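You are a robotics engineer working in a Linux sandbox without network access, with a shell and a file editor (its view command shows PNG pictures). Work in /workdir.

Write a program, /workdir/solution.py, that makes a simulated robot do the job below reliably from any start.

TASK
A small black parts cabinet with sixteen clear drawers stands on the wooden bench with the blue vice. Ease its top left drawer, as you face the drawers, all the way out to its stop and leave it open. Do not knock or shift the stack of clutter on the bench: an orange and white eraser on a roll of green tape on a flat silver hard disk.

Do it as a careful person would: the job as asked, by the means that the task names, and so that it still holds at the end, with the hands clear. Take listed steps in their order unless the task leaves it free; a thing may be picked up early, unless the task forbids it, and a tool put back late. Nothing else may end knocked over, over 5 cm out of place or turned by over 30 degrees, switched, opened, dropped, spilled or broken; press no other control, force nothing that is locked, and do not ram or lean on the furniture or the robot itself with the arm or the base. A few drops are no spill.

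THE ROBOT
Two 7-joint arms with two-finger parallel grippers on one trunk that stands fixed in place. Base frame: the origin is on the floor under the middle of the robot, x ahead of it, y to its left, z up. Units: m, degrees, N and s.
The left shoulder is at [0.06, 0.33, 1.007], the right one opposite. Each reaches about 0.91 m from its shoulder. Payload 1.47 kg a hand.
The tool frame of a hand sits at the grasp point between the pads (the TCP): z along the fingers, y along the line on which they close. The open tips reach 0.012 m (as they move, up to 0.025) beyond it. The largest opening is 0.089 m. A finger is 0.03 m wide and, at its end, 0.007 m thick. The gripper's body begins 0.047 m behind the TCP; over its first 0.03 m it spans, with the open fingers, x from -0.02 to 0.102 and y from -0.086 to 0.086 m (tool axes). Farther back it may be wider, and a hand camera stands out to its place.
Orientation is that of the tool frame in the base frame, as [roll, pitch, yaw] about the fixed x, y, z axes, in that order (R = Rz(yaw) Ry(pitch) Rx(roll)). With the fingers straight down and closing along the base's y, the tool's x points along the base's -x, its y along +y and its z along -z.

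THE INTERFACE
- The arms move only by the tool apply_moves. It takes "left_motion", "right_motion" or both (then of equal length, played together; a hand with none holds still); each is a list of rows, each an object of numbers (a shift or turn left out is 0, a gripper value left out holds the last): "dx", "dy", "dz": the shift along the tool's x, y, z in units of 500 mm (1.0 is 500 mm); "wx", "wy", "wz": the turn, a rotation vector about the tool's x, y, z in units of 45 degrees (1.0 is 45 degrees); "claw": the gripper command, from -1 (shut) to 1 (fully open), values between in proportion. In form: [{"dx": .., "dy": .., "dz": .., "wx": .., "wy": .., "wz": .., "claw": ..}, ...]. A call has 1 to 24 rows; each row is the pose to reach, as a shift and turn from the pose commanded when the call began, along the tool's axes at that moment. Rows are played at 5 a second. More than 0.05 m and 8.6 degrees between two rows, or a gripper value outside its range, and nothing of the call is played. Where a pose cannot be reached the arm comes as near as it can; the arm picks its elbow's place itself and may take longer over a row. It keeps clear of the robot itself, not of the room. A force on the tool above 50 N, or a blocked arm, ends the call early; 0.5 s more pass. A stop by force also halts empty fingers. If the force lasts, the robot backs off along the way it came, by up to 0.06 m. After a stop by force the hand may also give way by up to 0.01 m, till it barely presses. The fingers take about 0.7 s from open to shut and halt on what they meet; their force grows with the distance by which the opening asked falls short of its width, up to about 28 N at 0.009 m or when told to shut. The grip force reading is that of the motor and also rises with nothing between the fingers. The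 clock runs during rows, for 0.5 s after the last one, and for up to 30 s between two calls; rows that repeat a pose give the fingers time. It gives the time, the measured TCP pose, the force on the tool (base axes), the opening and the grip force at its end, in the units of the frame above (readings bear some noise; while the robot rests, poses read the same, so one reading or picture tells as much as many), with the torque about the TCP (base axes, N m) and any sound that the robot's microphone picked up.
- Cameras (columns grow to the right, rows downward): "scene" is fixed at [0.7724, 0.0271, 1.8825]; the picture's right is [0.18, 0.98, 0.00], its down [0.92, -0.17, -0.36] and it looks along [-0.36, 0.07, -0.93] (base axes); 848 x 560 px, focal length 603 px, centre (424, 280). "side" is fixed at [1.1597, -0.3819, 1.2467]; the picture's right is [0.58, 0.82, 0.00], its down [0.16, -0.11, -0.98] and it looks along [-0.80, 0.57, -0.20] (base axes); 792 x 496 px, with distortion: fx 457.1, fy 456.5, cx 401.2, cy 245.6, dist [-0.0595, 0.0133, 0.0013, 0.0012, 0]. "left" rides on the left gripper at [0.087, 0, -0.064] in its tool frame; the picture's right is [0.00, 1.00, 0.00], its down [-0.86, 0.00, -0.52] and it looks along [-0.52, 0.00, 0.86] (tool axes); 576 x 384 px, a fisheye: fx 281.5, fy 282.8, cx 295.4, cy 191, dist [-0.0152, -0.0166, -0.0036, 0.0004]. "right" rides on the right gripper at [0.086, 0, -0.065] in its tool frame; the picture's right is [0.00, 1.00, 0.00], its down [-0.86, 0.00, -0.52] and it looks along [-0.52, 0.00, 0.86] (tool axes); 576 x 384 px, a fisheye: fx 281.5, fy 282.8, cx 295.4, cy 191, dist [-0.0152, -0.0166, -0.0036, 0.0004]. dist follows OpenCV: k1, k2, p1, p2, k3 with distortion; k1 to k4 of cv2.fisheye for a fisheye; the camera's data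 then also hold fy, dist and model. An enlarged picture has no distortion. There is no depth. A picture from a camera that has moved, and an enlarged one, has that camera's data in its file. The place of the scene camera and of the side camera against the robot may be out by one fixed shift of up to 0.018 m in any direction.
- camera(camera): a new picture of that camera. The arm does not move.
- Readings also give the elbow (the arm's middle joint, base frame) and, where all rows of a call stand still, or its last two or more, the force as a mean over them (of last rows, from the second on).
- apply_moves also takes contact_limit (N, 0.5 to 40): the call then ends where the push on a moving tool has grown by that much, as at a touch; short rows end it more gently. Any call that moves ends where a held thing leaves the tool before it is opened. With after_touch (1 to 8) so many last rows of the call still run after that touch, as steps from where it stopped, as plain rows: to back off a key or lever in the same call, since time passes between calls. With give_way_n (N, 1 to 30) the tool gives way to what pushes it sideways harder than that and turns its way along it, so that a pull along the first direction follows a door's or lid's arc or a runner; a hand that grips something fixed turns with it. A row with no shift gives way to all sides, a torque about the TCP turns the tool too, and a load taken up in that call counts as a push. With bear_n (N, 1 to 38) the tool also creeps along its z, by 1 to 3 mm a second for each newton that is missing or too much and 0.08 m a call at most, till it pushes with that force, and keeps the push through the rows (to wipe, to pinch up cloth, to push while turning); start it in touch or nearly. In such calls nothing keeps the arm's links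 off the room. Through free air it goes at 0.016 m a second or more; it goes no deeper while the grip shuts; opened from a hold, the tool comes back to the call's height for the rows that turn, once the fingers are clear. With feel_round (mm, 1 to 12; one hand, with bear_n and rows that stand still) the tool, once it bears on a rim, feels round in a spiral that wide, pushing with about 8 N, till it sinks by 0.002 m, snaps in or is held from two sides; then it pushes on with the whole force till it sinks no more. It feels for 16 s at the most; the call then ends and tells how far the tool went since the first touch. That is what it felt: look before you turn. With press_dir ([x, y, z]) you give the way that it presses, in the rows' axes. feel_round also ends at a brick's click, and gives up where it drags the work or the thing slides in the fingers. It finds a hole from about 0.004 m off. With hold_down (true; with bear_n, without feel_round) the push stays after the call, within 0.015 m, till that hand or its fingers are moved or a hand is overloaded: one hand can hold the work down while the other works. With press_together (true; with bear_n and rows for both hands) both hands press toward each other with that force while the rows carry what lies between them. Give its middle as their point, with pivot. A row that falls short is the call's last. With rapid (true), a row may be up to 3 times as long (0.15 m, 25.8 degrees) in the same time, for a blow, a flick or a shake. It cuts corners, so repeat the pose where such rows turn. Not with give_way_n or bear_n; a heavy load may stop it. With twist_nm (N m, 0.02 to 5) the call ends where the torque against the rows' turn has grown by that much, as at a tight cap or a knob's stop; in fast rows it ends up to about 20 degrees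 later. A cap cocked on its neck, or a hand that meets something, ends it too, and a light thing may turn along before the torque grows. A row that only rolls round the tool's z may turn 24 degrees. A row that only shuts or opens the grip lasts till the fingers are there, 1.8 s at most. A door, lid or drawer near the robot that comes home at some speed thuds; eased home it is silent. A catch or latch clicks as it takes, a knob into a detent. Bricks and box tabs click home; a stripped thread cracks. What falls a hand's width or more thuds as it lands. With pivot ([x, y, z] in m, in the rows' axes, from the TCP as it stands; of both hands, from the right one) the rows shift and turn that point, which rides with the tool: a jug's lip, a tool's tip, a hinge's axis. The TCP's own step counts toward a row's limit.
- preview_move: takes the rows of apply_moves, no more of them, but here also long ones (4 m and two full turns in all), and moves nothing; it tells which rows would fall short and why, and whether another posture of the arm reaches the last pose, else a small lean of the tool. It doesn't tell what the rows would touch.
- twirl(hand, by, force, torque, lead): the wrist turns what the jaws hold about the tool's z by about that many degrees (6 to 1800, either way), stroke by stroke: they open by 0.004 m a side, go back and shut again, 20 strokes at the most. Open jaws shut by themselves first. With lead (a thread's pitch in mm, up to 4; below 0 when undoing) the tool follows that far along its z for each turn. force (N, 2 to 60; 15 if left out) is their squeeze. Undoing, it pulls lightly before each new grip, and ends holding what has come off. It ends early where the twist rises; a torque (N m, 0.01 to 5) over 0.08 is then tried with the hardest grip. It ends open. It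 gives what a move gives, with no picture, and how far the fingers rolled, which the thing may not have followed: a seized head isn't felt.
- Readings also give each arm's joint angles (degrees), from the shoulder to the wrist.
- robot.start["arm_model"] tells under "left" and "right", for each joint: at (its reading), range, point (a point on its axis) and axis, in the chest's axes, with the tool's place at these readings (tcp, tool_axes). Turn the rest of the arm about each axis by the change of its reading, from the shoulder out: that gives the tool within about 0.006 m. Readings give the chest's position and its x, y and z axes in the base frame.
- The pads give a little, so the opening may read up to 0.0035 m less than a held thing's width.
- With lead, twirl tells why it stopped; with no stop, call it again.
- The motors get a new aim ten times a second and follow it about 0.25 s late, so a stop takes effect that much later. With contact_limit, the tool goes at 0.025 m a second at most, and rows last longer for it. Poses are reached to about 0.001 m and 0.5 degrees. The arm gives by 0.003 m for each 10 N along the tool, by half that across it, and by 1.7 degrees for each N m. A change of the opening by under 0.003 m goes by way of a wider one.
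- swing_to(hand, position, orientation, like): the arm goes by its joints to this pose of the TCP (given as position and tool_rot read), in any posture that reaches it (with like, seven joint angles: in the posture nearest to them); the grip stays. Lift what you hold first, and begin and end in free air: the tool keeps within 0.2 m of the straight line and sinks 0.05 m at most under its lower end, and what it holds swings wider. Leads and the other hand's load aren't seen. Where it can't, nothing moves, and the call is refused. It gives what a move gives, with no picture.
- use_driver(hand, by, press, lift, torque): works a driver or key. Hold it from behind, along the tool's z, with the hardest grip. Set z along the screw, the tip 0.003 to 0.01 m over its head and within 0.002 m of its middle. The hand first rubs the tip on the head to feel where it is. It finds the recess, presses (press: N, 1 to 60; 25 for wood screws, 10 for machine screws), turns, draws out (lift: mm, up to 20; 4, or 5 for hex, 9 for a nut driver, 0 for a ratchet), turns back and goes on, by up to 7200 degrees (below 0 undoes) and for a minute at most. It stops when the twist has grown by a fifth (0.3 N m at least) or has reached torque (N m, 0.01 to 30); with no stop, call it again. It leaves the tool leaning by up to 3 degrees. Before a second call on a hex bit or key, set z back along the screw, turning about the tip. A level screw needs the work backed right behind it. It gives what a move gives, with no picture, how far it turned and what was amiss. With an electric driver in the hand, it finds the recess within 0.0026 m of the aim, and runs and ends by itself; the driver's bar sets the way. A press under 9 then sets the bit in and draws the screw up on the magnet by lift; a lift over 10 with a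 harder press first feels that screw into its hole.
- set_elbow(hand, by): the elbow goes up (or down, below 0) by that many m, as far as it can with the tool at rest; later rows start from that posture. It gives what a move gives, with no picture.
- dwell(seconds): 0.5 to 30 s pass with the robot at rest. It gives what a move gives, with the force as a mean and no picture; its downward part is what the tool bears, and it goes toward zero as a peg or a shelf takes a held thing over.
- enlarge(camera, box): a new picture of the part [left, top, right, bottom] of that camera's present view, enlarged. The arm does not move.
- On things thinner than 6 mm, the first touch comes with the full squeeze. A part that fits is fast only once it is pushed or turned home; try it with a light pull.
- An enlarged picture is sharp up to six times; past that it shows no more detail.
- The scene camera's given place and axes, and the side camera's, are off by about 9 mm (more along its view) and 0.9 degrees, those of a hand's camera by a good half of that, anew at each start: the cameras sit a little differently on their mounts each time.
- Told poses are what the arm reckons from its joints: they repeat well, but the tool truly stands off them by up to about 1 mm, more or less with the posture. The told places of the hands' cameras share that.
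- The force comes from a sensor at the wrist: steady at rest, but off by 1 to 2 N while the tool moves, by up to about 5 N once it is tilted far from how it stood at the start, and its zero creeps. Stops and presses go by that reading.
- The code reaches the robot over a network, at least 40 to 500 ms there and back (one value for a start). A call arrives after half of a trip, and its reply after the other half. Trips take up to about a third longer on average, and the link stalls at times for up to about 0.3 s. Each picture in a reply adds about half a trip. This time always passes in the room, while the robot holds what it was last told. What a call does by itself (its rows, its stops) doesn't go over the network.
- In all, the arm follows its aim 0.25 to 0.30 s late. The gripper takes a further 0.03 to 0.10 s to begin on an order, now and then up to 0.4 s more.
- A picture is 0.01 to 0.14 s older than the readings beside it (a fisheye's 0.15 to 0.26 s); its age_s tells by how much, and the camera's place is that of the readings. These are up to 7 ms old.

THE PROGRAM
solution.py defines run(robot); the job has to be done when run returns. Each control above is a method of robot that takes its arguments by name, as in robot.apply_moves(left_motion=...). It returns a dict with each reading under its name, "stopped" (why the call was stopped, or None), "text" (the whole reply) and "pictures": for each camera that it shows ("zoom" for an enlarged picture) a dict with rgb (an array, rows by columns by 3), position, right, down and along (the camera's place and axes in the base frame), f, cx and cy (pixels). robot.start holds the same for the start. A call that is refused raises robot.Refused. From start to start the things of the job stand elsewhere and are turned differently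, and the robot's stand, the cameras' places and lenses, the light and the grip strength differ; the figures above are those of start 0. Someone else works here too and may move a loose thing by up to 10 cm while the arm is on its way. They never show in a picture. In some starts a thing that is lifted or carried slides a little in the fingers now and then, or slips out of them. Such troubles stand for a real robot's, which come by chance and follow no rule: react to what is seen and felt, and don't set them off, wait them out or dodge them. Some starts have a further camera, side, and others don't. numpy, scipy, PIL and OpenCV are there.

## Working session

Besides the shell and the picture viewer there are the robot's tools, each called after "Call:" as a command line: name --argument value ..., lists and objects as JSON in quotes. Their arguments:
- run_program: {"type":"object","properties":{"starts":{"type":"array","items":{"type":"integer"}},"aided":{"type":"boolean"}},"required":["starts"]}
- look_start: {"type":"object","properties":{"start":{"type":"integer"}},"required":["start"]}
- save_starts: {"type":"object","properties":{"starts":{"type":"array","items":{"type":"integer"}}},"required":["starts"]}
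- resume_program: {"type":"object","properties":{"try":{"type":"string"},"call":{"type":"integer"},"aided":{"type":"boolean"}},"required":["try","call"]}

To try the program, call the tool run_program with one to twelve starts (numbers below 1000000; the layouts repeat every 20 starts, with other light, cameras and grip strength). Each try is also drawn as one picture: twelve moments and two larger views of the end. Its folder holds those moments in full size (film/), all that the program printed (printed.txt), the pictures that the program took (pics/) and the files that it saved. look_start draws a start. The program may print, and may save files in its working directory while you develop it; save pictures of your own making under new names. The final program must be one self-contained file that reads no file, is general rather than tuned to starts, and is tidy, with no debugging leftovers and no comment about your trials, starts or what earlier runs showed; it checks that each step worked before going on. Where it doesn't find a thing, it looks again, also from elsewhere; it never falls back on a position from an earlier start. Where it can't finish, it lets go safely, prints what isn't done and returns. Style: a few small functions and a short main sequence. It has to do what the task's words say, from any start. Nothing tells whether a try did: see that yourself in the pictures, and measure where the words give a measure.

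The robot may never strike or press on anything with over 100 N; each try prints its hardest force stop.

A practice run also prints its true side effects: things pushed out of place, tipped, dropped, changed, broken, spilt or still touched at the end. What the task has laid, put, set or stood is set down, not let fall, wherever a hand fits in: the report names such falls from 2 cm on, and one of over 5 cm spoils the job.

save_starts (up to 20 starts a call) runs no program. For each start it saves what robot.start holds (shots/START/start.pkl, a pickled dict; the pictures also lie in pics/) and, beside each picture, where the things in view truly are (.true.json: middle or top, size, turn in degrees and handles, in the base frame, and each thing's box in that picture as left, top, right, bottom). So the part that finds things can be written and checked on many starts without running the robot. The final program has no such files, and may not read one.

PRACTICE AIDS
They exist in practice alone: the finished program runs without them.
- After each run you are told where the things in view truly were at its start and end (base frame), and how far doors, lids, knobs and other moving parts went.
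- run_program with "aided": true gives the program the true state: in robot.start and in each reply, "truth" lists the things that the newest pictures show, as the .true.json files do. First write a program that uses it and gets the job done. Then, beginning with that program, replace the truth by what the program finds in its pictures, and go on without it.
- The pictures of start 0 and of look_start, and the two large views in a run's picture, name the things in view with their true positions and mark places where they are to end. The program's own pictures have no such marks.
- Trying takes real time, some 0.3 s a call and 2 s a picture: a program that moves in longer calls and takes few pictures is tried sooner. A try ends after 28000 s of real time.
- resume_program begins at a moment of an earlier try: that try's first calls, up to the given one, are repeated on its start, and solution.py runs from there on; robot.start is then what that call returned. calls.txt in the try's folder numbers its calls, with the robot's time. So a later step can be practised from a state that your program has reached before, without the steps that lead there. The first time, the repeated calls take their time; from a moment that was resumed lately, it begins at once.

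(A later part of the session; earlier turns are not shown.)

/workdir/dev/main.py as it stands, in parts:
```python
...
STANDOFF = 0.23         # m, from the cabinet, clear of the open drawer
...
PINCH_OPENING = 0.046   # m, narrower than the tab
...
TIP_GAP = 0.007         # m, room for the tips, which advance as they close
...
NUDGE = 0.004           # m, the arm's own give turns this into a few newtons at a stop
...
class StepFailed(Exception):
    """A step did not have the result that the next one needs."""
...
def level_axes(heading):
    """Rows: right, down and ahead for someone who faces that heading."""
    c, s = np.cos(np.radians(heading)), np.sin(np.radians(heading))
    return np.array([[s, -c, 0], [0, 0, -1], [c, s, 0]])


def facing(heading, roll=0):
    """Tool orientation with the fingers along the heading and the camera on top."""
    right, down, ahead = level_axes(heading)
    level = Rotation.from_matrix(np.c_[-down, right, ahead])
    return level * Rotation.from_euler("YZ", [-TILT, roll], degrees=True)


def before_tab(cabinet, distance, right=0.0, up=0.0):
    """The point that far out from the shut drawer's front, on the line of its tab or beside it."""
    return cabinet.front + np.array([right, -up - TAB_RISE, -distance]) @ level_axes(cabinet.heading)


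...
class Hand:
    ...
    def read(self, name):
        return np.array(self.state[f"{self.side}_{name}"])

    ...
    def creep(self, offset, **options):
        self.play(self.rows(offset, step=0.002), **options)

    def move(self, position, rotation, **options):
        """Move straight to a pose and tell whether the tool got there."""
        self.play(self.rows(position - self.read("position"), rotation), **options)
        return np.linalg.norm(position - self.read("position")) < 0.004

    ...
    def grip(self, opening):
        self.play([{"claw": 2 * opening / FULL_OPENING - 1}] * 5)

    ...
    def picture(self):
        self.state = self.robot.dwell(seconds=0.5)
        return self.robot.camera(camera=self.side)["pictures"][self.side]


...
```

```bash
cd /workdir; cat dev/main.py; echo ------; cat dev/log.py
```

```text
"""Ease the top left drawer of the sixteen-drawer parts cabinet out to its stop.

The hand cameras find the grid of light drawer fronts in the black frame. The nearer hand touches
the top left front, pinches the pull tab on it by both ends and draws until it feels the stop.
The hands stay level with the top row or higher, well above the clutter on the bench.
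"""
from collections import namedtuple
from itertools import combinations

import cv2
import numpy as np
from scipy.ndimage import map_coordinates
from scipy.optimize import least_squares
from scipy.spatial.transform import Rotation

GRID = 4                # drawers in a row and in a column
TAB_RISE = 0.005        # m, height of a pull tab over the middle of its drawer front
MAX_TRAVEL = 0.17       # m, more than the cabinet is deep
STANDOFF = 0.23         # m, from the cabinet, clear of the open drawer
FULL_OPENING = 0.089    # m
REACH_OPENING = 0.078   # m, the tips pass the tab's ends and land on the drawer front
PINCH_OPENING = 0.046   # m, narrower than the tab
TIP_LENGTH = 0.018      # m, from the TCP to the tips at REACH_OPENING
TIP_GAP = 0.007         # m, room for the tips, which advance as they close
TILT = 5                # degrees that the fingers point down
TOUCH_FORCE = 5         # N
NUDGE = 0.004           # m, the arm's own give turns this into a few newtons at a stop
ATTEMPTS = 4

View = namedtuple("View", "position axes heading cells rays")
Cabinet = namedtuple("Cabinet", "front heading pitch")  # front: middle of the top left drawer front


class StepFailed(Exception):
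    """A step did not have the result that the next one needs."""


# Geometry

def unit(vectors):
    return vectors / np.linalg.norm(vectors, axis=-1, keepdims=True)


def bearing(vector):
    return np.degrees(np.arctan2(vector[1], vector[0]))


def level_axes(heading):
    """Rows: right, down and ahead for someone who faces that heading."""
    c, s = np.cos(np.radians(heading)), np.sin(np.radians(heading))
    return np.array([[s, -c, 0], [0, 0, -1], [c, s, 0]])


def facing(heading, roll=0):
    """Tool orientation with the fingers along the heading and the camera on top."""
    right, down, ahead = level_axes(heading)
    level = Rotation.from_matrix(np.c_[-down, right, ahead])
    return level * Rotation.from_euler("YZ", [-TILT, roll], degrees=True)


def before_tab(cabinet, distance, right=0.0, up=0.0):
    """The point that far out from the shut drawer's front, on the line of its tab or beside it."""
    return cabinet.front + np.array([right, -up - TAB_RISE, -distance]) @ level_axes(cabinet.heading)


# Moving

class Hand:
    """One arm and its latest readings."""

    def __init__(self, robot, side):
        self.robot, self.side, self.state = robot, side, robot.start
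        self.inward = 1 if side == "right" else -1
        self.shoulder = np.add(robot.start["chest position"], robot.start["arm_model"][side]["point"][0])

    def read(self, name):
        return np.array(self.state[f"{self.side}_{name}"])

    def play(self, rows, **options):
        self.state = self.robot.apply_moves(**{f"{self.side}_motion": rows}, **options)

    def rows(self, offset, rotation=None, step=0.02):
        """Rows for a straight move by an offset in base axes, turning to the rotation if one is given."""
        to_tool = Rotation.from_euler("xyz", self.read("tool_rot"), degrees=True).inv()
        turn = np.zeros(3) if rotation is None else (to_tool * rotation).as_rotvec(degrees=True)
        count = int(np.clip(np.ceil(max(np.linalg.norm(offset) / step, np.linalg.norm(turn) / 6)), 1, 24))
        whole = np.r_[to_tool.apply(offset) / 0.5, turn / 45]
        return [dict(zip(("dx", "dy", "dz", "wx", "wy", "wz"), (whole * (i + 1) / count).tolist()))
                for i in range(count)]

    def creep(self, offset, **options):
        self.play(self.rows(offset, step=0.002), **options)

    def move(self, position, rotation, **options):
        """Move straight to a pose and tell whether the tool got there."""
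        self.play(self.rows(position - self.read("position"), rotation), **options)
        return np.linalg.norm(position - self.read("position")) < 0.004

    def reaches(self, position, rotation):
        rows = self.rows(position - self.read("position"), rotation)
        return "fall short" not in self.robot.preview_move(**{f"{self.side}_motion": rows})["text"]

    def swing(self, position, heading):
        """Go through free air to a level pose with a high elbow and wrist; tell whether that can be done."""
        reach = bearing(position - self.shoulder)
        bend = 1 if self.inward * (heading - reach) > -5 else -1
        try:
            self.state = self.robot.swing_to(
                hand=self.side, position=position.tolist(),
                orientation=facing(heading).as_euler("xyz", degrees=True).tolist(),
                like=[float(self.inward * reach), 0, 0, 110, 130 * bend, 50, -130 * bend])
        except self.robot.Refused:
            return False
        if self.state["stopped"]:
            raise StepFailed(f"the {self.side} arm was stopped on its way")
        return True

    def look_out(self, turn, gaze):
        """Hold the camera high, with the arm and the hand turned by these angles toward the other arm."""
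        place = self.shoulder + np.array([0, -0.28, 0.42]) @ level_axes(self.inward * turn)
        return self.swing(place, self.inward * gaze)

    def feel(self, direction, distance, free_force):
        """Creep along a direction; tell whether something holds the tool fast within that distance.

        The tool yields to sideways loads. At a stop it stays bearing on it by NUDGE.
        """
        goal = self.read("position") + distance * direction
        for _ in range(40):
            remaining = (goal - self.read("position")) @ direction
            if remaining < 0.002:
                break
            load = self.read("wrist_force") - free_force
            sideways = load - (load @ direction) * direction
            if np.linalg.norm(sideways) > 1.5:
                self.creep(np.clip(0.0003 * sideways, -0.003, 0.003))
            self.creep(min(remaining, 0.048) * direction, contact_limit=TOUCH_FORCE)
            if self.state["stopped"] and self.held_fast(direction, free_force):
                return True
        return False

    def held_fast(self, direction, free_force):
        """Nudge on: at a true stop the tool stays where it is and the force against it grows."""
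        before = self.read("position")
        self.creep(NUDGE * direction)
        advance = (self.read("position") - before) @ direction
        return advance < NUDGE / 3 and (free_force - self.read("wrist_force")) @ direction > 2

    def grip(self, opening):
        self.play([{"claw": 2 * opening / FULL_OPENING - 1}] * 5)

    def holds_tab(self):
        return PINCH_OPENING + 0.003 < self.read("gripper_width") < REACH_OPENING - 0.008

    def picture(self):
        self.state = self.robot.dwell(seconds=0.5)
        return self.robot.camera(camera=self.side)["pictures"][self.side]


# Seeing

def camera_axes(picture):
    return np.array([picture["right"], picture["down"], picture["along"]])


def lens(picture):
    """The OpenCV module, camera matrix and distortion for a picture."""
    matrix = np.array([[picture["f"], 0, picture["cx"]],
                       [0, picture.get("fy", picture["f"]), picture["cy"]], [0, 0, 1]])
    module = cv2.fisheye if picture.get("model") == "fisheye" else cv2
    return module, matrix, np.array(picture.get("dist", np.zeros(4)), float)


def pixel_rays(picture, pixels):
    """Lines of sight of pixels, in base axes."""
    module, matrix, distortion = lens(picture)
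    flat = module.undistortPoints(np.array(pixels, float).reshape(-1, 1, 2), matrix, distortion)[:, 0]
    return np.c_[flat, np.ones(len(flat))] @ camera_axes(picture)


def grey(picture):
    return cv2.GaussianBlur(picture["rgb"].astype(np.float32).mean(axis=2), (0, 0), 0.6)


def brightness_at(picture, points):
    """The picture's grey values where points of the base frame appear in it."""
    module, matrix, distortion = lens(picture)
    local = (points.reshape(-1, 1, 3) - picture["position"]) @ camera_axes(picture).T
    pixels = module.projectPoints(local, np.zeros(3), np.zeros(3), matrix, distortion)[0][:, 0]
    return map_coordinates(grey(picture), pixels.T[::-1], order=1, mode="nearest").reshape(points.shape[:-1])


def flatten(rays, heading):
    """Where rays meet an upright plane one unit ahead, as (right, down)."""
    local = rays @ level_axes(heading).T
    return local[:, :2] / np.maximum(local[:, 2:], 1e-3)


def centroid(outline):
    moments = cv2.moments(outline.astype(np.float32))
    return np.array([moments["m10"], moments["m01"]]) / max(moments["m00"], 1e-12)


def light_patches(picture):
    """Middle, size and outline of each four-cornered patch with a dark border, at many grey levels."""
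    image = cv2.resize(grey(picture), None, fx=2, fy=2, interpolation=cv2.INTER_CUBIC)
    for level in np.geomspace(12, 220, 60):
        for outline in cv2.findContours(np.uint8(image > level), cv2.RETR_LIST, cv2.CHAIN_APPROX_SIMPLE)[0]:
            area = -cv2.contourArea(outline, oriented=True)
            if 250 < area < image.size / 16:
                hull = cv2.convexHull(outline)
                corners = cv2.approxPolyDP(hull, 0.04 * cv2.arcLength(hull, True), True)
                if len(corners) == 4 and area > 0.9 * cv2.contourArea(hull):
                    pixels = hull[:, 0] / 2 - 0.25
                    yield centroid(pixels), np.sqrt(area) / 2, pixels


def light_panes(picture):
    """One outline for each light patch, those that last through the most grey levels first."""
    groups = []
    for middle, size, outline in light_patches(picture):
        for first_middle, first_size, outlines in groups:
            if np.linalg.norm(middle - first_middle) < 0.2 * size and size > 0.75 * first_size:
                outlines.append(outline)
                break
        else:
            groups.append((middle, size, [outline]))
    lasting = sorted((outlines for _, _, outlines in groups), key=len, reverse=True)
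    return [outlines[len(outlines) // 2] for outlines in lasting[:50]]


def best_lattice(spots):
    """Of the even lattices with two spots as opposite corners, the one that the most spots sit on.

    Gives its score, its occupied cells (column, row) and the numbers of the spots on them.
    """
    cells = np.indices((GRID, GRID)).reshape(2, -1).T
    one, other = (spots[i] for i in np.triu_indices(len(spots), 1))
    pitch = np.abs(one - other) / (GRID - 1) + 1e-9
    places = (spots - np.minimum(one, other)[:, None]) / pitch[:, None]
    misses = np.linalg.norm(places[:, None] - cells[:, None], axis=3)
    fits = np.maximum(1 - (misses.min(axis=2) / 0.15) ** 2, 0)
    best = fits.sum(axis=1).argmax()
    occupied = fits[best] > 0
    return fits[best].sum(), cells[occupied], misses[best].argmin(axis=1)[occupied]


def see_grid(picture):
    """The lines of sight to the drawer fronts in a picture, or None."""
    panes = light_panes(picture)
    if len(panes) <= GRID * (GRID - 1):
        return None
    middles = pixel_rays(picture, [centroid(pane) for pane in panes])
    matches = [(*best_lattice(flatten(middles, heading)), heading)
               for heading in bearing(picture["along"]) + np.arange(-80, 81, 2)]
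    score, cells, used, heading = max(matches, key=lambda match: match[0])
    if score <= GRID * (GRID - 1):
        return None
    spots = [centroid(flatten(pixel_rays(picture, panes[i]), heading)) for i in used]
    rays = np.c_[spots, np.ones(len(spots))] @ level_axes(heading)
    return View(picture["position"], camera_axes(picture), heading, cells, unit(rays))


def fit_cabinet(views):
    """Triangulate the grid, and the hand camera's small mounting error; None if the views disagree."""
    def misses(x):
        front, heading, pitch, mount_shift, mount_turn = x[:3], x[3], x[4:6], x[6:9], x[9:]
        parts = [mount_shift / 0.004, mount_turn / 0.007]
        for view in views:
            middles = front + (view.cells * pitch) @ level_axes(heading)[:2]
            rays = view.rays + np.cross(mount_turn @ view.axes, view.rays)
            parts.append((unit(middles - view.position - mount_shift @ view.axes) - rays).ravel() / 0.003)
        return np.concatenate(parts)

    guess = np.r_[views[0].position + 0.5 * views[0].rays[0], views[0].heading, 0.1, 0.1, np.zeros(6)]
    fit = least_squares(misses, guess, loss="soft_l1", x_scale="jac")
    cabinet = Cabinet(fit.x[:3], fit.x[3], fit.x[4:6])
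    drawer_sized = np.all((0.05 < cabinet.pitch) & (cabinet.pitch < 0.15))
    return cabinet if drawer_sized and np.sqrt(np.mean(fit.fun ** 2)) < 1.5 else None


def locate(pictures, needed):
    """Take pictures until that many of them agree on the cabinet; None if they run out."""
    views = []
    for view in filter(None, map(see_grid, pictures)):
        for earlier in combinations(views, needed - 1):
            cabinet = fit_cabinet([*earlier, view])
            if cabinet:
                return cabinet
        views.append(view)
    return None


def far_pictures(hand):
    """Pictures from high up that together cover all that lies before the robot."""
    for turn, gaze in ((30, 35), (10, 30), (-10, 20), (10, 70), (45, 15), (65, 10), (10, -20), (-20, -30)):
        if hand.look_out(turn, gaze):
            yield hand.picture()


def near_pictures(hand, cabinet):
    """Pictures from before the drawer; rolling the hand shows how its camera is mounted."""
    for right, up, turn, roll in ((0, 0.08, -20, 0), (0.07, 0.03, -20, -35), (-0.06, 0.03, -25, 35),
                                  (0, 0.01, -10, 0), (0.05, 0.06, -25, 30), (-0.04, 0.05, -20, -30),
                                  (0.04, 0.01, -15, 0)):
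        hand.move(before_tab(cabinet, STANDOFF, right, up), facing(cabinet.heading + turn, roll))
        yield hand.picture()


def seen_travel(cabinet, shut, now):
    """How far the drawer stands out: so far its clear floor veils the black bars behind it."""
    right, down, ahead = level_axes(cabinet.heading)
    travels = np.arange(0.01, MAX_TRAVEL, 0.002)
    lower_edge = (cabinet.front + 0.45 * cabinet.pitch[1] * down
                  + np.outer(np.linspace(-0.5, 0.5, 150), cabinet.pitch[0] * right))
    edges = lower_edge - travels[:, None, None] * ahead
    before, after = (brightness_at(p, edges).min(axis=1) / np.median(grey(p)) for p in (shut, now))
    return travels[np.cumsum(np.where(after > 1.6 * before, 1, -0.5)).argmax()]


# The job

def find_cabinet(hands):
    for hand in hands:
        cabinet = locate(far_pictures(hand), 2)
        if cabinet:
            return cabinet
    raise StepFailed("the cabinet was not found")


def bring_hand(hands, cabinet):
    """Set the nearest hand that reaches the drawer before it, with the other one out of its way."""
    hands = sorted(hands, key=lambda hand: np.linalg.norm(cabinet.front - hand.shoulder))
    for hand, other in (hands, hands[::-1]):
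        other.look_out(-20, 0)
        if (hand.swing(before_tab(cabinet, STANDOFF, up=0.08), cabinet.heading - 20)
                and hand.reaches(before_tab(cabinet, TIP_LENGTH), facing(cabinet.heading))):
            return hand
    raise StepFailed("neither hand reaches the drawer")


def stand_off(hand, cabinet):
    """Open the fingers, go straight to a place clear of the drawer and give a picture from there."""
    hand.grip(REACH_OPENING)
    hand.move(before_tab(cabinet, STANDOFF), facing(cabinet.heading))
    return hand.picture()


def touch_front(hand, cabinet, free_force):
    """Bring the tips onto the drawer front on both sides of the tab; this eases an open drawer home."""
    ahead = level_axes(cabinet.heading)[2]
    near = before_tab(cabinet, TIP_LENGTH + 0.03)
    if not any(hand.move(near, facing(cabinet.heading), contact_limit=TOUCH_FORCE) for _ in range(4)):
        raise StepFailed("the way to the drawer is blocked")
    if not hand.feel(ahead, 0.045, free_force):
        raise StepFailed("the drawer front was not felt")
    if (cabinet.front - hand.read("position")) @ ahead > TIP_LENGTH + 0.012:
        raise StepFailed("the fingers met something before the drawer front")


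def pinch_tab(hand, cabinet):
    hand.creep(-(NUDGE + TIP_GAP) * level_axes(cabinet.heading)[2])
    hand.grip(PINCH_OPENING)
    if not hand.holds_tab():
        raise StepFailed("the fingers missed the pull tab")


def draw_out(hand, cabinet, free_force):
    """Pull slowly to the stop and give the distance. A drawer like this runs farther than it is wide."""
    out, start, travel = -level_axes(cabinet.heading)[2], hand.read("position"), 0.0
    for _ in range(3):
        at_stop = hand.feel(out, MAX_TRAVEL - travel, free_force)
        travel = (hand.read("position") - start) @ out
        if not hand.holds_tab():
            raise StepFailed("the pull tab slipped out of the fingers")
        if at_stop and travel > cabinet.pitch[0]:
            return travel
    raise StepFailed(f"the drawer ran {travel:.3f} m without coming to its stop")


def open_drawer(hand, cabinet):
    """Draw the drawer to its stop, let go and see that it stayed there; after a mishap, look and try again."""
    shut = stand_off(hand, cabinet)
    for _ in range(ATTEMPTS):
        free_force = hand.read("wrist_force")
        try:
            touch_front(hand, cabinet, free_force)
            pinch_tab(hand, cabinet)
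            travel = draw_out(hand, cabinet, free_force)
            if seen_travel(cabinet, shut, stand_off(hand, cabinet)) < travel - 0.02:
                raise StepFailed("the drawer is not seen to stand out as far as it was drawn")
            return travel
        except (StepFailed, hand.robot.Refused) as trouble:
            print(f"Attempt given up: {trouble}.")
            stand_off(hand, cabinet)
            cabinet = locate(near_pictures(hand, cabinet), 4) or cabinet
            stand_off(hand, cabinet)
    raise StepFailed("no attempt brought it there")


def run(robot):
    hands = [Hand(robot, "right"), Hand(robot, "left")]
    try:
        roughly = find_cabinet(hands)
        hand = bring_hand(hands, roughly)
        cabinet = locate(near_pictures(hand, roughly), 4)
        if not cabinet:
            raise StepFailed("the drawers could not be measured from nearby")
        travel = open_drawer(hand, cabinet)
        print(f"The top left drawer stands open at its stop, {travel:.3f} m out.")
    except (StepFailed, robot.Refused) as trouble:
        print(f"Not done: the top left drawer is not open to its stop, as {trouble}.")
------


# ---- development logging ----
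import pickle as _pickle, time as _time
_A=np.array([[-1,-1,0],[1,-1,0],[0,0,2**.5]])/2**.5
_H0=np.array([.698,.154,1.143])
_LOG=[]
def _p(*a): _LOG.append(' '.join(map(str,a)))
class _Spy:
    def __init__(s,r): s._r=r; s.start=r.start; s.Refused=r.Refused; s.pics=[]
    def __getattr__(s,n):
        def call(**kw):
            try: o=getattr(s._r,n)(**kw)
            except s.Refused as e:
                _p(n,'REFUSED',e); raise
            if n=='camera': s.pics.append((kw['camera'],o['pictures'][kw['camera']])); return o
            if n in('preview_move','enlarge'): _p(n,o['text'][:150]); return o
            h=kw.get('hand') or ('left' if 'left_motion' in kw else 'right' if 'right_motion' in kw else s.__dict__.get('h','left')); s.h=h
            extra=[l[:75] for l in o['text'].split('\n') if not l.startswith(('left_','right_','chest','t:','right joints','left joints'))]
            with np.printoptions(suppress=True):
                _p(o['t'],n[:5],h[0],np.round(_A@(o[h+'_position']-_H0)*1000,1),np.round((facing(45).inv()*Rotation.from_euler('xyz',o[h+'_tool_rot'],degrees=True)).as_rotvec(degrees=True),1),'F',np.round(_A@o.get(h+'_mean force',o[h+'_wrist_force']),1),o[h+'_gripper_width'],o[h+'_gripper_force'],np.round(o[h+'_joint angles']).astype(int) if n!='dwell' else '',*extra)
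            return o
        return call
_see,_fit,_run,_lsq=see_grid,fit_cabinet,run,least_squares
def see_grid(p):
    t=_time.process_time(); v=_see(p); _p('  grid',v and (len(v.cells),round(v.heading)),round(_time.process_time()-t,2),'s'); return v
def least_squares(*a,**k):
    r=_lsq(*a,**k); x=r.x
    _p('  FIT out/right/up',np.round(_A@(x[:3]-_H0)*1000,1),'head',round(x[3],2),'pitch',np.round(x[4:6]*1000,1),'mount',np.round(x[6:9]*1000,1),np.round(np.degrees(x[9:]),2),'rms',round(float(np.sqrt(np.mean(r.fun**2))),2))
    return r
def run(robot):
    spy=_Spy(robot)
    try: _run(spy)
    finally:
        _pickle.dump(spy.pics,open('out.pkl','wb')); open('log.txt','w').write('\n'.join(_LOG)+'\n')
_st=seen_travel
def seen_travel(*a):
    v=_st(*a); _p('  SEEN',round(v,3)); return v
```

```bash
cd /workdir; cat runs/010_start7/log.txt | cut -c1-400; ls runs; cat dev/faults.py
```

```text
5.2 swing r [388.3   0.  143.6] [-10.1   0.1   0.6] F [ 0.1 -0.3  0.2] 0.0889 0.1 [  3 -39  -1 137 -88 -32  84]
6.3 dwell r [388.2   0.  143.6] [-10.1   0.1   0.5] F [-0.  -0.3  0.2] 0.0889 0.0 
  grid (16, 47) 0.26 s
10.9 swing r [449.  131.9 144.5] [-14.8   0.1   1.2] F [-0.1 -0.4  0. ] 0.0889 0.1 [  6 -48   0 141  84  24 -86]
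12.0 dwell r [448.9 132.2 144.2] [-14.9   0.1   1.2] F [-0.1 -0.3  0.3] 0.0889 0.1 
  grid (16, 46) 0.27 s
13.9 swing r [552.3 235.8 143.8] [-25.    0.2   2.1] F [-0.1 -0.3  0. ] 0.0889 0.1 [-28 -44   0 138  86  48 -91]
15.0 dwell r [553.  235.2 143.7] [-25.    0.2   2.1] F [-0.1 -0.3  0.1] 0.0889 0.1 
  grid (16, 46) 0.66 s
17.6 swing r [449.3 132.7 143.8] [24.9 -0.1 -1.9] F [-0.3 -0.3  0.6] 0.0889 0.0 [ -29  -22    1  121   84   97 -100]
18.7 dwell r [449.4 132.  143.8] [24.9 -0.1 -2. ] F [-0.3 -0.3  0.3] 0.0889 0.1 
  grid (16, 46) 0.77 s
24.4 swing r [ 373.8 -108.7  144.2] [-29.8  -0.2   2.6] F [-0.  -0.3  0.4] 0.0889 0.1 [ 60 -45   2 138 -85  46  90]
25.5 dwell r [ 373.9 -108.5  144.4] [-29.8  -0.2   2.6] F [ 0.2 -0.2  0.3] 0.0889 0.2 
  grid (16, 45) 0.73 s
27.8 swing r [ 399.2 -252.9  144.2] [-34.8  -0.1   3.1] F [0.6 0.4 0.1] 0.0889 0.1 [ 70 -29  22 125 -76  77  97]
28.9 dwell r [ 398.9 -252.5  143.7] [-35.   -0.1   3.1] F [ 0.2 -0.3  0.3] 0.0889 0.1 
  grid (16, 46) 0.36 s
31.2 swing r [449.8 132.4 143.3] [-64.7  -0.1   5.7] F [ 0.2 -0.2  0.1] 0.0889 0.0 [ 23 -45   3 138 -84  45  90]
32.3 dwell r [449.4 132.2 143.5] [-64.8  -0.1   5.7] F [ 0.3 -0.1  0.2] 0.0889 0.1 
  grid (16, 46) 0.91 s
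34.9 swing r [616.2 272.2 144. ] [-74.8   0.2   6.5] F [ 0.1 -0.1  0.1] 0.0889 0.0 [-15 -48  -8 141 -88  10  82]
36.0 dwell r [616.1 272.  144.2] [-74.8   0.2   6.5] F [ 0.2 -0.   0.2] 0.0889 0.0 
  grid None 0.15 s
39.9 swing l [ 218.2 -170.3  143.6] [-79.7   0.4   6.9] F [-0.6 -0.3  0. ] 0.0889 0.0 [  48  -44   -1  132  114  -13 -115]
41.0 dwell l [ 218.1 -169.9  143.7] [-79.7   0.3   7. ] F [-0.4 -0.  -0.2] 0.0889 0.1 
  grid None 0.13 s
43.0 swing l [  85.4 -231.9  143.9] [-74.5  -0.2   6.6] F [-0.4 -0.1  0.1] 0.0889 0.0 [  5 -48   0 141  84  25 -85]
44.1 dwell l [  85.6 -231.6  144.1] [-74.5  -0.2   6.6] F [-0.3 -0.  -0. ] 0.0889 0.1 
  grid None 0.08 s
45.9 swing l [ -17.3 -335.   143.8] [-64.7  -0.2   5.7] F [-0.4  0.   0.3] 0.0889 0.1 [-28 -44   0 138  86  48 -90]
47.0 dwell l [ -17.  -334.7  143.9] [-64.8  -0.2   5.8] F [-0.3 -0.   0. ] 0.0889 0.0 
  grid None 0.08 s
49.0 swing l [  86.2 -231.3  144. ] [-114.5    0.1   10. ] F [-0.1  0.6 -0.5] 0.0889 0.0 [ -28  -22    1  121   84   96 -100]
50.1 dwell l [  85.7 -231.1  143.8] [-114.7   -0.    10.2] F [-0.3 -0.  -0.3] 0.0889 0.0 
  grid None 0.11 s
54.9 swing l [ 327.4 -155.6  144.2] [-59.9  -0.2   5.4] F [-0.4 -0.1  0. ] 0.0889 0.1 [ 60 -45   2 138 -85  46  90]
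56.0 dwell l [ 326.8 -155.6  144. ] [-59.9  -0.2   5.3] F [-0.3 -0.1 -0.2] 0.0889 0.0 
  grid (16, 45) 0.32 s
57.9 swing l [ 470.5 -180.5  143.8] [-54.9   0.2   4.7] F [-0.4 -0.2 -0.1] 0.0889 0.1 [ 70 -29  22 125 -77  77  97]
59.0 dwell l [ 470.4 -180.7  144.1] [-54.8   0.2   4.8] F [-0.3  0.1 -0.1] 0.0889 0.0 
  grid (16, 44) 0.46 s
  FIT out/right/up [-11.2   3.2  -2.1] head 44.39 pitch [95.8 72.3] mount [ 0.8  0.4 -0.5] [-0.35  0.26  0.28] rms 0.79
63.9 swing r [615.5 271.5 143.7] [-44.6  -0.1   4.1] F [ 0.3 -0.6  0.3] 0.0889 0.0 [-34 -48   4 141  87  31 -86]
65.4 swing l [218.4   0.6  82.5] [-20.3  -0.    2.1] F [0.1 0.5 0. ] 0.0889 0.1 [ 48   6  10 101 -88  82 106]
70.5 swing l [ -54.4 -397.7  144.3] [-44.8  -0.2   3.9] F [-0.4  0.1 -0.1] 0.0889 0.1 [-34 -48   4 140  87  31 -86]
75.7 swing r [218.8   0.4  83. ] [-20.4  -0.1   1.6] F [ 0.1 -0.3  0.4] 0.0889 0.0 [  37  -13   -4  116 -134   12  134]
preview_move every row is in reach
76.6 apply r [219.    0.5  83. ] [-20.4  -0.    2.2] F [ 0.1 -0.4  0. ] 0.0889 0.0 [  37  -13   -4  116 -134   12  135]
77.7 dwell r [218.9   0.4  83. ] [-20.4  -0.    2.1] F [ 0.1 -0.4  0.1] 0.0889 0.1 
  grid (16, 45) 0.24 s
79.9 apply r [219.7  71.6  32.7] [-19.8  -6.3 -33.1] F [ 0.1 -0.8  0.4] 0.0889 0.0 [  37   -8  -10  116 -166   14  130]
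81.0 dwell r [219.8  71.5  32.8] [-20.   -6.3 -33. ] F [ 0.1 -0.5  0.3] 0.0889 0.0 
  grid (16, 46) 0.24 s
84.5 apply r [217.3 -58.8  33. ] [-25.1   7.9  37. ] F [ 0.2 -0.6  0.1] 0.0889 0.0 [  46  -13   -1  126 -121   31  162]
85.5 dwell r [217.3 -58.8  33.1] [-25.    7.9  36.7] F [ 0.2 -0.6  0.3] 0.0889 0.0 
  grid (16, 45) 0.28 s
88.0 apply r [218.5  -0.1  13.3] [-10.4   0.3   0.7] F [-0.1 -1.2  0.4] 0.0889 0.1 [  60  -12  -25  122 -176   17  171]
89.1 dwell r [218.7   0.4  13.3] [-10.4   0.3   0.9] F [ 0.  -0.6  0.3] 0.0889 0.2 
  grid (16, 47) 0.26 s
  FIT out/right/up [-14.5   2.2  -4.9] head 44.57 pitch [96.7 73.4] mount [2.1 3.9 0.9] [-0.06 -0.31  0.76] rms 0.43
91.4 apply r [218.8   0.4  12.1] [-10.4   0.3   0.9] F [ 0.  -0.6  0.3] 0.078 0.0 [  60  -12  -25  122 -176   17  171]
94.0 apply r [215.7   0.3   0.3] [-0.6 -0.2  0.1] F [ 0.1 -0.9  0.3] 0.078 0.0 [ 123  -69  -75  126 -144   27   82]
95.1 dwell r [215.7   0.9   0.4] [-0.6 -0.2 -0. ] F [-0.  -0.6  0.3] 0.078 0.1 
103.2 apply r [33.2  0.4  0.3] [-0.5 -0.2 -0.1] F [ 0.3 -1.   0.1] 0.078 0.0 [ 160  -71  -90   84 -142   22   71]
106.9 apply r [9.  0.5 1.3] [-0.2  0.1 -0.1] F [ 1.3 -0.1  0.3] 0.078 0.5 [ 166  -72  -92   77 -139   19   67] stopped in row 15 (right hand): the force on the tool changed by as much as
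107.9 apply r [8.3 0.8 1.3] [-0.1  0.3 -0.1] F [10.5 -1.2  0.1] 0.0794 4.3 [ 166  -72  -92   76 -139   19   67]
109.4 apply r [11.7  1.1  0. ] [-0.1  0.3 -0.2] F [-0.1 -0.6  0.2] 0.078 0.0 [ 165  -72  -91   77 -140   20   68] stopped in row 5 (right hand): the held thing left the tool; the commanded 
111.2 apply r [14.4  1.1  0.8] [-0.1  0.5 -0.1] F [ 8.3 -0.3  0.4] 0.0556 26.6 [ 165  -72  -91   78 -141   20   68]
116.7 apply r [59.2  1.1  0.4] [-0.3  0.3 -0.1] F [-0.5  2.5  0.6] 0.0556 26.4 [ 155  -71  -87   92 -144   24   73]
117.5 apply r [59.1  1.1  0.4] [-0.2  0.3 -0.1] F [-0.1 -0.4  0.4] 0.0556 26.5 [ 155  -71  -87   92 -144   23   73]
122.9 apply r [106.8   0.8   0.2] [-0.1  0.3 -0.1] F [ 0.1 -0.5  0.6] 0.0556 26.4 [ 145  -70  -84  104 -146   26   77]
127.3 apply r [139.3   0.8   0. ] [-0.2  0.2 -0.1] F [-0.3  0.3  0.2] 0.0556 26.5 [ 138  -70  -81  111 -146   27   78] stopped in row 19 (right hand): the force on the tool changed by as much as
128.3 apply r [139.7   0.8   0. ] [-0.3  0.1 -0.1] F [-10.3  -1.6   0.3] 0.0556 26.1 [ 138  -70  -81  111 -146   27   78]
130.8 apply r [139.7   0.8   0. ] [-0.2  0.2 -0.1] F [ 0.  -0.7  0.3] 0.0784 0.1 [ 138  -70  -81  111 -146   27   78]
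132.4 apply r [219.8   0.8   0.5] [-0.2  0.2 -0.1] F [-0.1 -0.6  0.1] 0.0784 0.1 [ 122  -71  -74  127 -144   28   80]
133.4 dwell r [219.5   0.8   0.4] [-0.3  0.2 -0.1] F [-0.1 -0.6  0.4] 0.0784 0.0 
  SEEN 0.118
002_start0
003_start0
004_start1
005_start2
006_start3
007_start3
007_start4
007_start8
008_start4
008_start8
009_start5
009_start6
009_start7
010_start7

# ---- fault injection ----
_run2=run
def run(robot):
    global touch_front, draw_out, see_grid, bring_hand
    y=robot.start['right_position'][1]
    mode='aim' if abs(y+0.0878)<.002 else 'slip' if abs(y+0.0508)<.002 else 'other'
    print('MODE',mode)
    tf,do,sg,bh=touch_front,draw_out,see_grid,bring_hand
    n=[0]
    if mode=='aim':
        def touch_front(hand,cab,f):
            n[0]+=1
            off={1:0.016*_A[1],2:-0.022*_A[2]}.get(n[0],0)
            return tf(hand,cab._replace(front=cab.front+off),f)
    if mode=='slip':
        def draw_out(hand,cab,f):
            n[0]+=1
            if n[0]<3:
                for i in range(n[0]*2): hand.creep(0.03*_A[0])
                hand.grip(0.062); hand.creep(0.02*_A[0]); hand.grip(PINCH_OPENING)
            return do(hand,cab,f)
    if mode=='other':
        def see_grid(p):
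            n[0]+=1; v=sg(p)
            return v if n[0]>7 else None
        def bring_hand(hands,cab):
            hands[1].reaches=lambda *a:False
            return bh(hands,cab)
    _run2(robot)
```

```bash
cd /workdir; python3 - <<'E'
s=open('dev/main.py').read()
old='''    hand.creep(-(NUDGE + TIP_GAP) * level_axes(cabinet.heading)[2])
    hand.grip(PINCH_OPENING)
'''
new='''    """Take the tips just off the drawer front and close them on the tab's ends."""
    out, touched = -level_axes(cabinet.heading)[2], hand.read("position")
    hand.creep((NUDGE + TIP_GAP) * out)
    if hand.state["stopped"]:
        hand.creep((TIP_GAP - (hand.read("position") - touched) @ out) * out)
    hand.grip(PINCH_OPENING)
'''
assert old in s; s=s.replace(old,new)
old='''    hand.move(before_tab(cabinet, STANDOFF), facing(cabinet.heading))
    return hand.picture()
'''
new='''    if not any(hand.move(before_tab(cabinet, STANDOFF), facing(cabinet.heading)) for _ in range(2)):
        raise StepFailed("the hand did not get clear of the drawer")
    return hand.picture()
'''
assert old in s; s=s.replace(old,new)
open('dev/main.py','w').write(s)
E
cat dev/main.py dev/log.py > solution.py; python3 -c "import ast;ast.parse(open('solution.py').read())"; tail -22 runs/008_start8/log.txt | cut -c1-220
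```

```text
49.4 apply l [216.8  -3.4   0.9] [-0.8  0.2 -0.1] F [-1.1 -0.6 -2.2] 0.0781 0.1 [ 49  25  14  87 -85 106 114]
51.0 dwell l [216.7  -3.3   0.7] [-0.8  0.3 -0.1] F [-0.8 -0.4 -2.5] 0.0781 0.2 
60.2 apply l [34.3 -2.1  0.4] [-0.2 -0.2  0.1] F [-0.4 -0.3 -2.4] 0.0781 0.0 [ 34  22   7  91 -90  84 113]
64.5 apply l [ 9.8 -1.5 -0.8] [-0.2 -0.2  0.2] F [-0.1  1.1 -2.7] 0.0775 0.0 [ 32  23   6  90 -90  82 112] stopped in row 16 (left hand): the force on the tool changed by as much as 
66.1 apply l [ 9.  -1.6 -0.3] [-0.4 -0.1  0.1] F [ 3.6 -0.1 -2.4] 0.0784 1.5 [ 32  23   6  90 -90  82 112]
68.2 apply l [16.  -2.4 -0.1] [-0.2 -0.2  0.2] F [-1.  -0.4 -2.6] 0.0781 0.0 [ 33  23   6  90 -90  82 112]
70.8 apply l [17.3 -0.1  0.6] [-0.6 -0.2  0.1] F [-0.9  4.3 -2.2] 0.0555 25.8 [ 33  23   6  90 -90  82 112]
72.3 apply l [16.6 -0.1  0.6] [-0.5 -0.2  0.1] F [ 1.2  1.3 -1.8] 0.0555 26.0 [ 33  23   6  90 -90  82 112]
78.2 apply l [63.5 -0.3  0.3] [-0.3 -0.2  0.1] F [-0.7  2.5 -2.3] 0.0555 26.2 [ 37  22   8  91 -89  88 113]
79.5 apply l [63.4 -0.3  0.3] [-0.2 -0.2  0.1] F [-0.6 -5.6 -2.3] 0.0555 25.9 [ 37  22   8  91 -88  88 113]
85.0 apply l [105.1  -0.1   0.3] [-0.1 -0.2  0.1] F [-0.4 -1.6 -1.4] 0.0555 26.1 [ 40  23   9  90 -87  93 113] stopped in row 22 (left hand): the force on the tool changed by as much as 
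86.5 apply l [108.7  -0.1   0.4] [-0.2 -0.2  0.1] F [-1.1 -2.7 -1.7] 0.0555 25.9 [ 40  23  10  91 -87  93 113]
87.8 apply l [108.7  -0.1   0.4] [-0.2 -0.2  0.1] F [-0.   0.4 -2.3] 0.0555 26.3 [ 40  23  10  91 -87  93 113]
90.2 apply l [118.7   0.1   0.5] [-0.3 -0.2  0.1] F [-1.3 -1.2 -2.5] 0.0555 25.9 [ 41  23  10  91 -87  94 113] stopped in row 7 (left hand): the force on the tool changed by as much as w
91.7 apply l [122.2  -0.1   0.3] [-0.4 -0.1  0.1] F [-0.3  2.4 -1.7] 0.0555 25.9 [ 42  23  10  91 -87  94 113]
93.0 apply l [121.8  -0.1   0.3] [-0.4 -0.2  0.1] F [-0.5  0.6 -2.4] 0.0555 26.4 [ 42  23  10  90 -87  94 113]
96.1 apply l [139.7  -0.    0.7] [-0.2 -0.1  0.1] F [-0.1 -0.  -1.7] 0.0555 26.3 [ 43  23  11  90 -86  97 113] stopped in row 11 (left hand): the force on the tool changed by as much as 
97.6 apply l [139.9   0.1   0.7] [-0.3 -0.1  0.1] F [-5.5  1.6 -2.4] 0.0555 25.9 [ 43  23  11  90 -86  97 113]
100.3 apply l [140.2   0.1   0.7] [-0.1 -0.2  0.1] F [-0.5 -0.7 -2.2] 0.0784 0.1 [ 43  23  11  90 -86  97 113]
102.3 apply l [219.6  -4.2   0.2] [-0.8 -0.1 -0.1] F [-0.9 -0.6 -2.1] 0.0784 0.0 [ 50  25  13  87 -84 105 114]
104.0 dwell l [220.   -4.    0.2] [-0.8 -0.1 -0.1] F [-0.7 -0.7 -2. ] 0.0784 0.1 
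  SEEN 0.12
```

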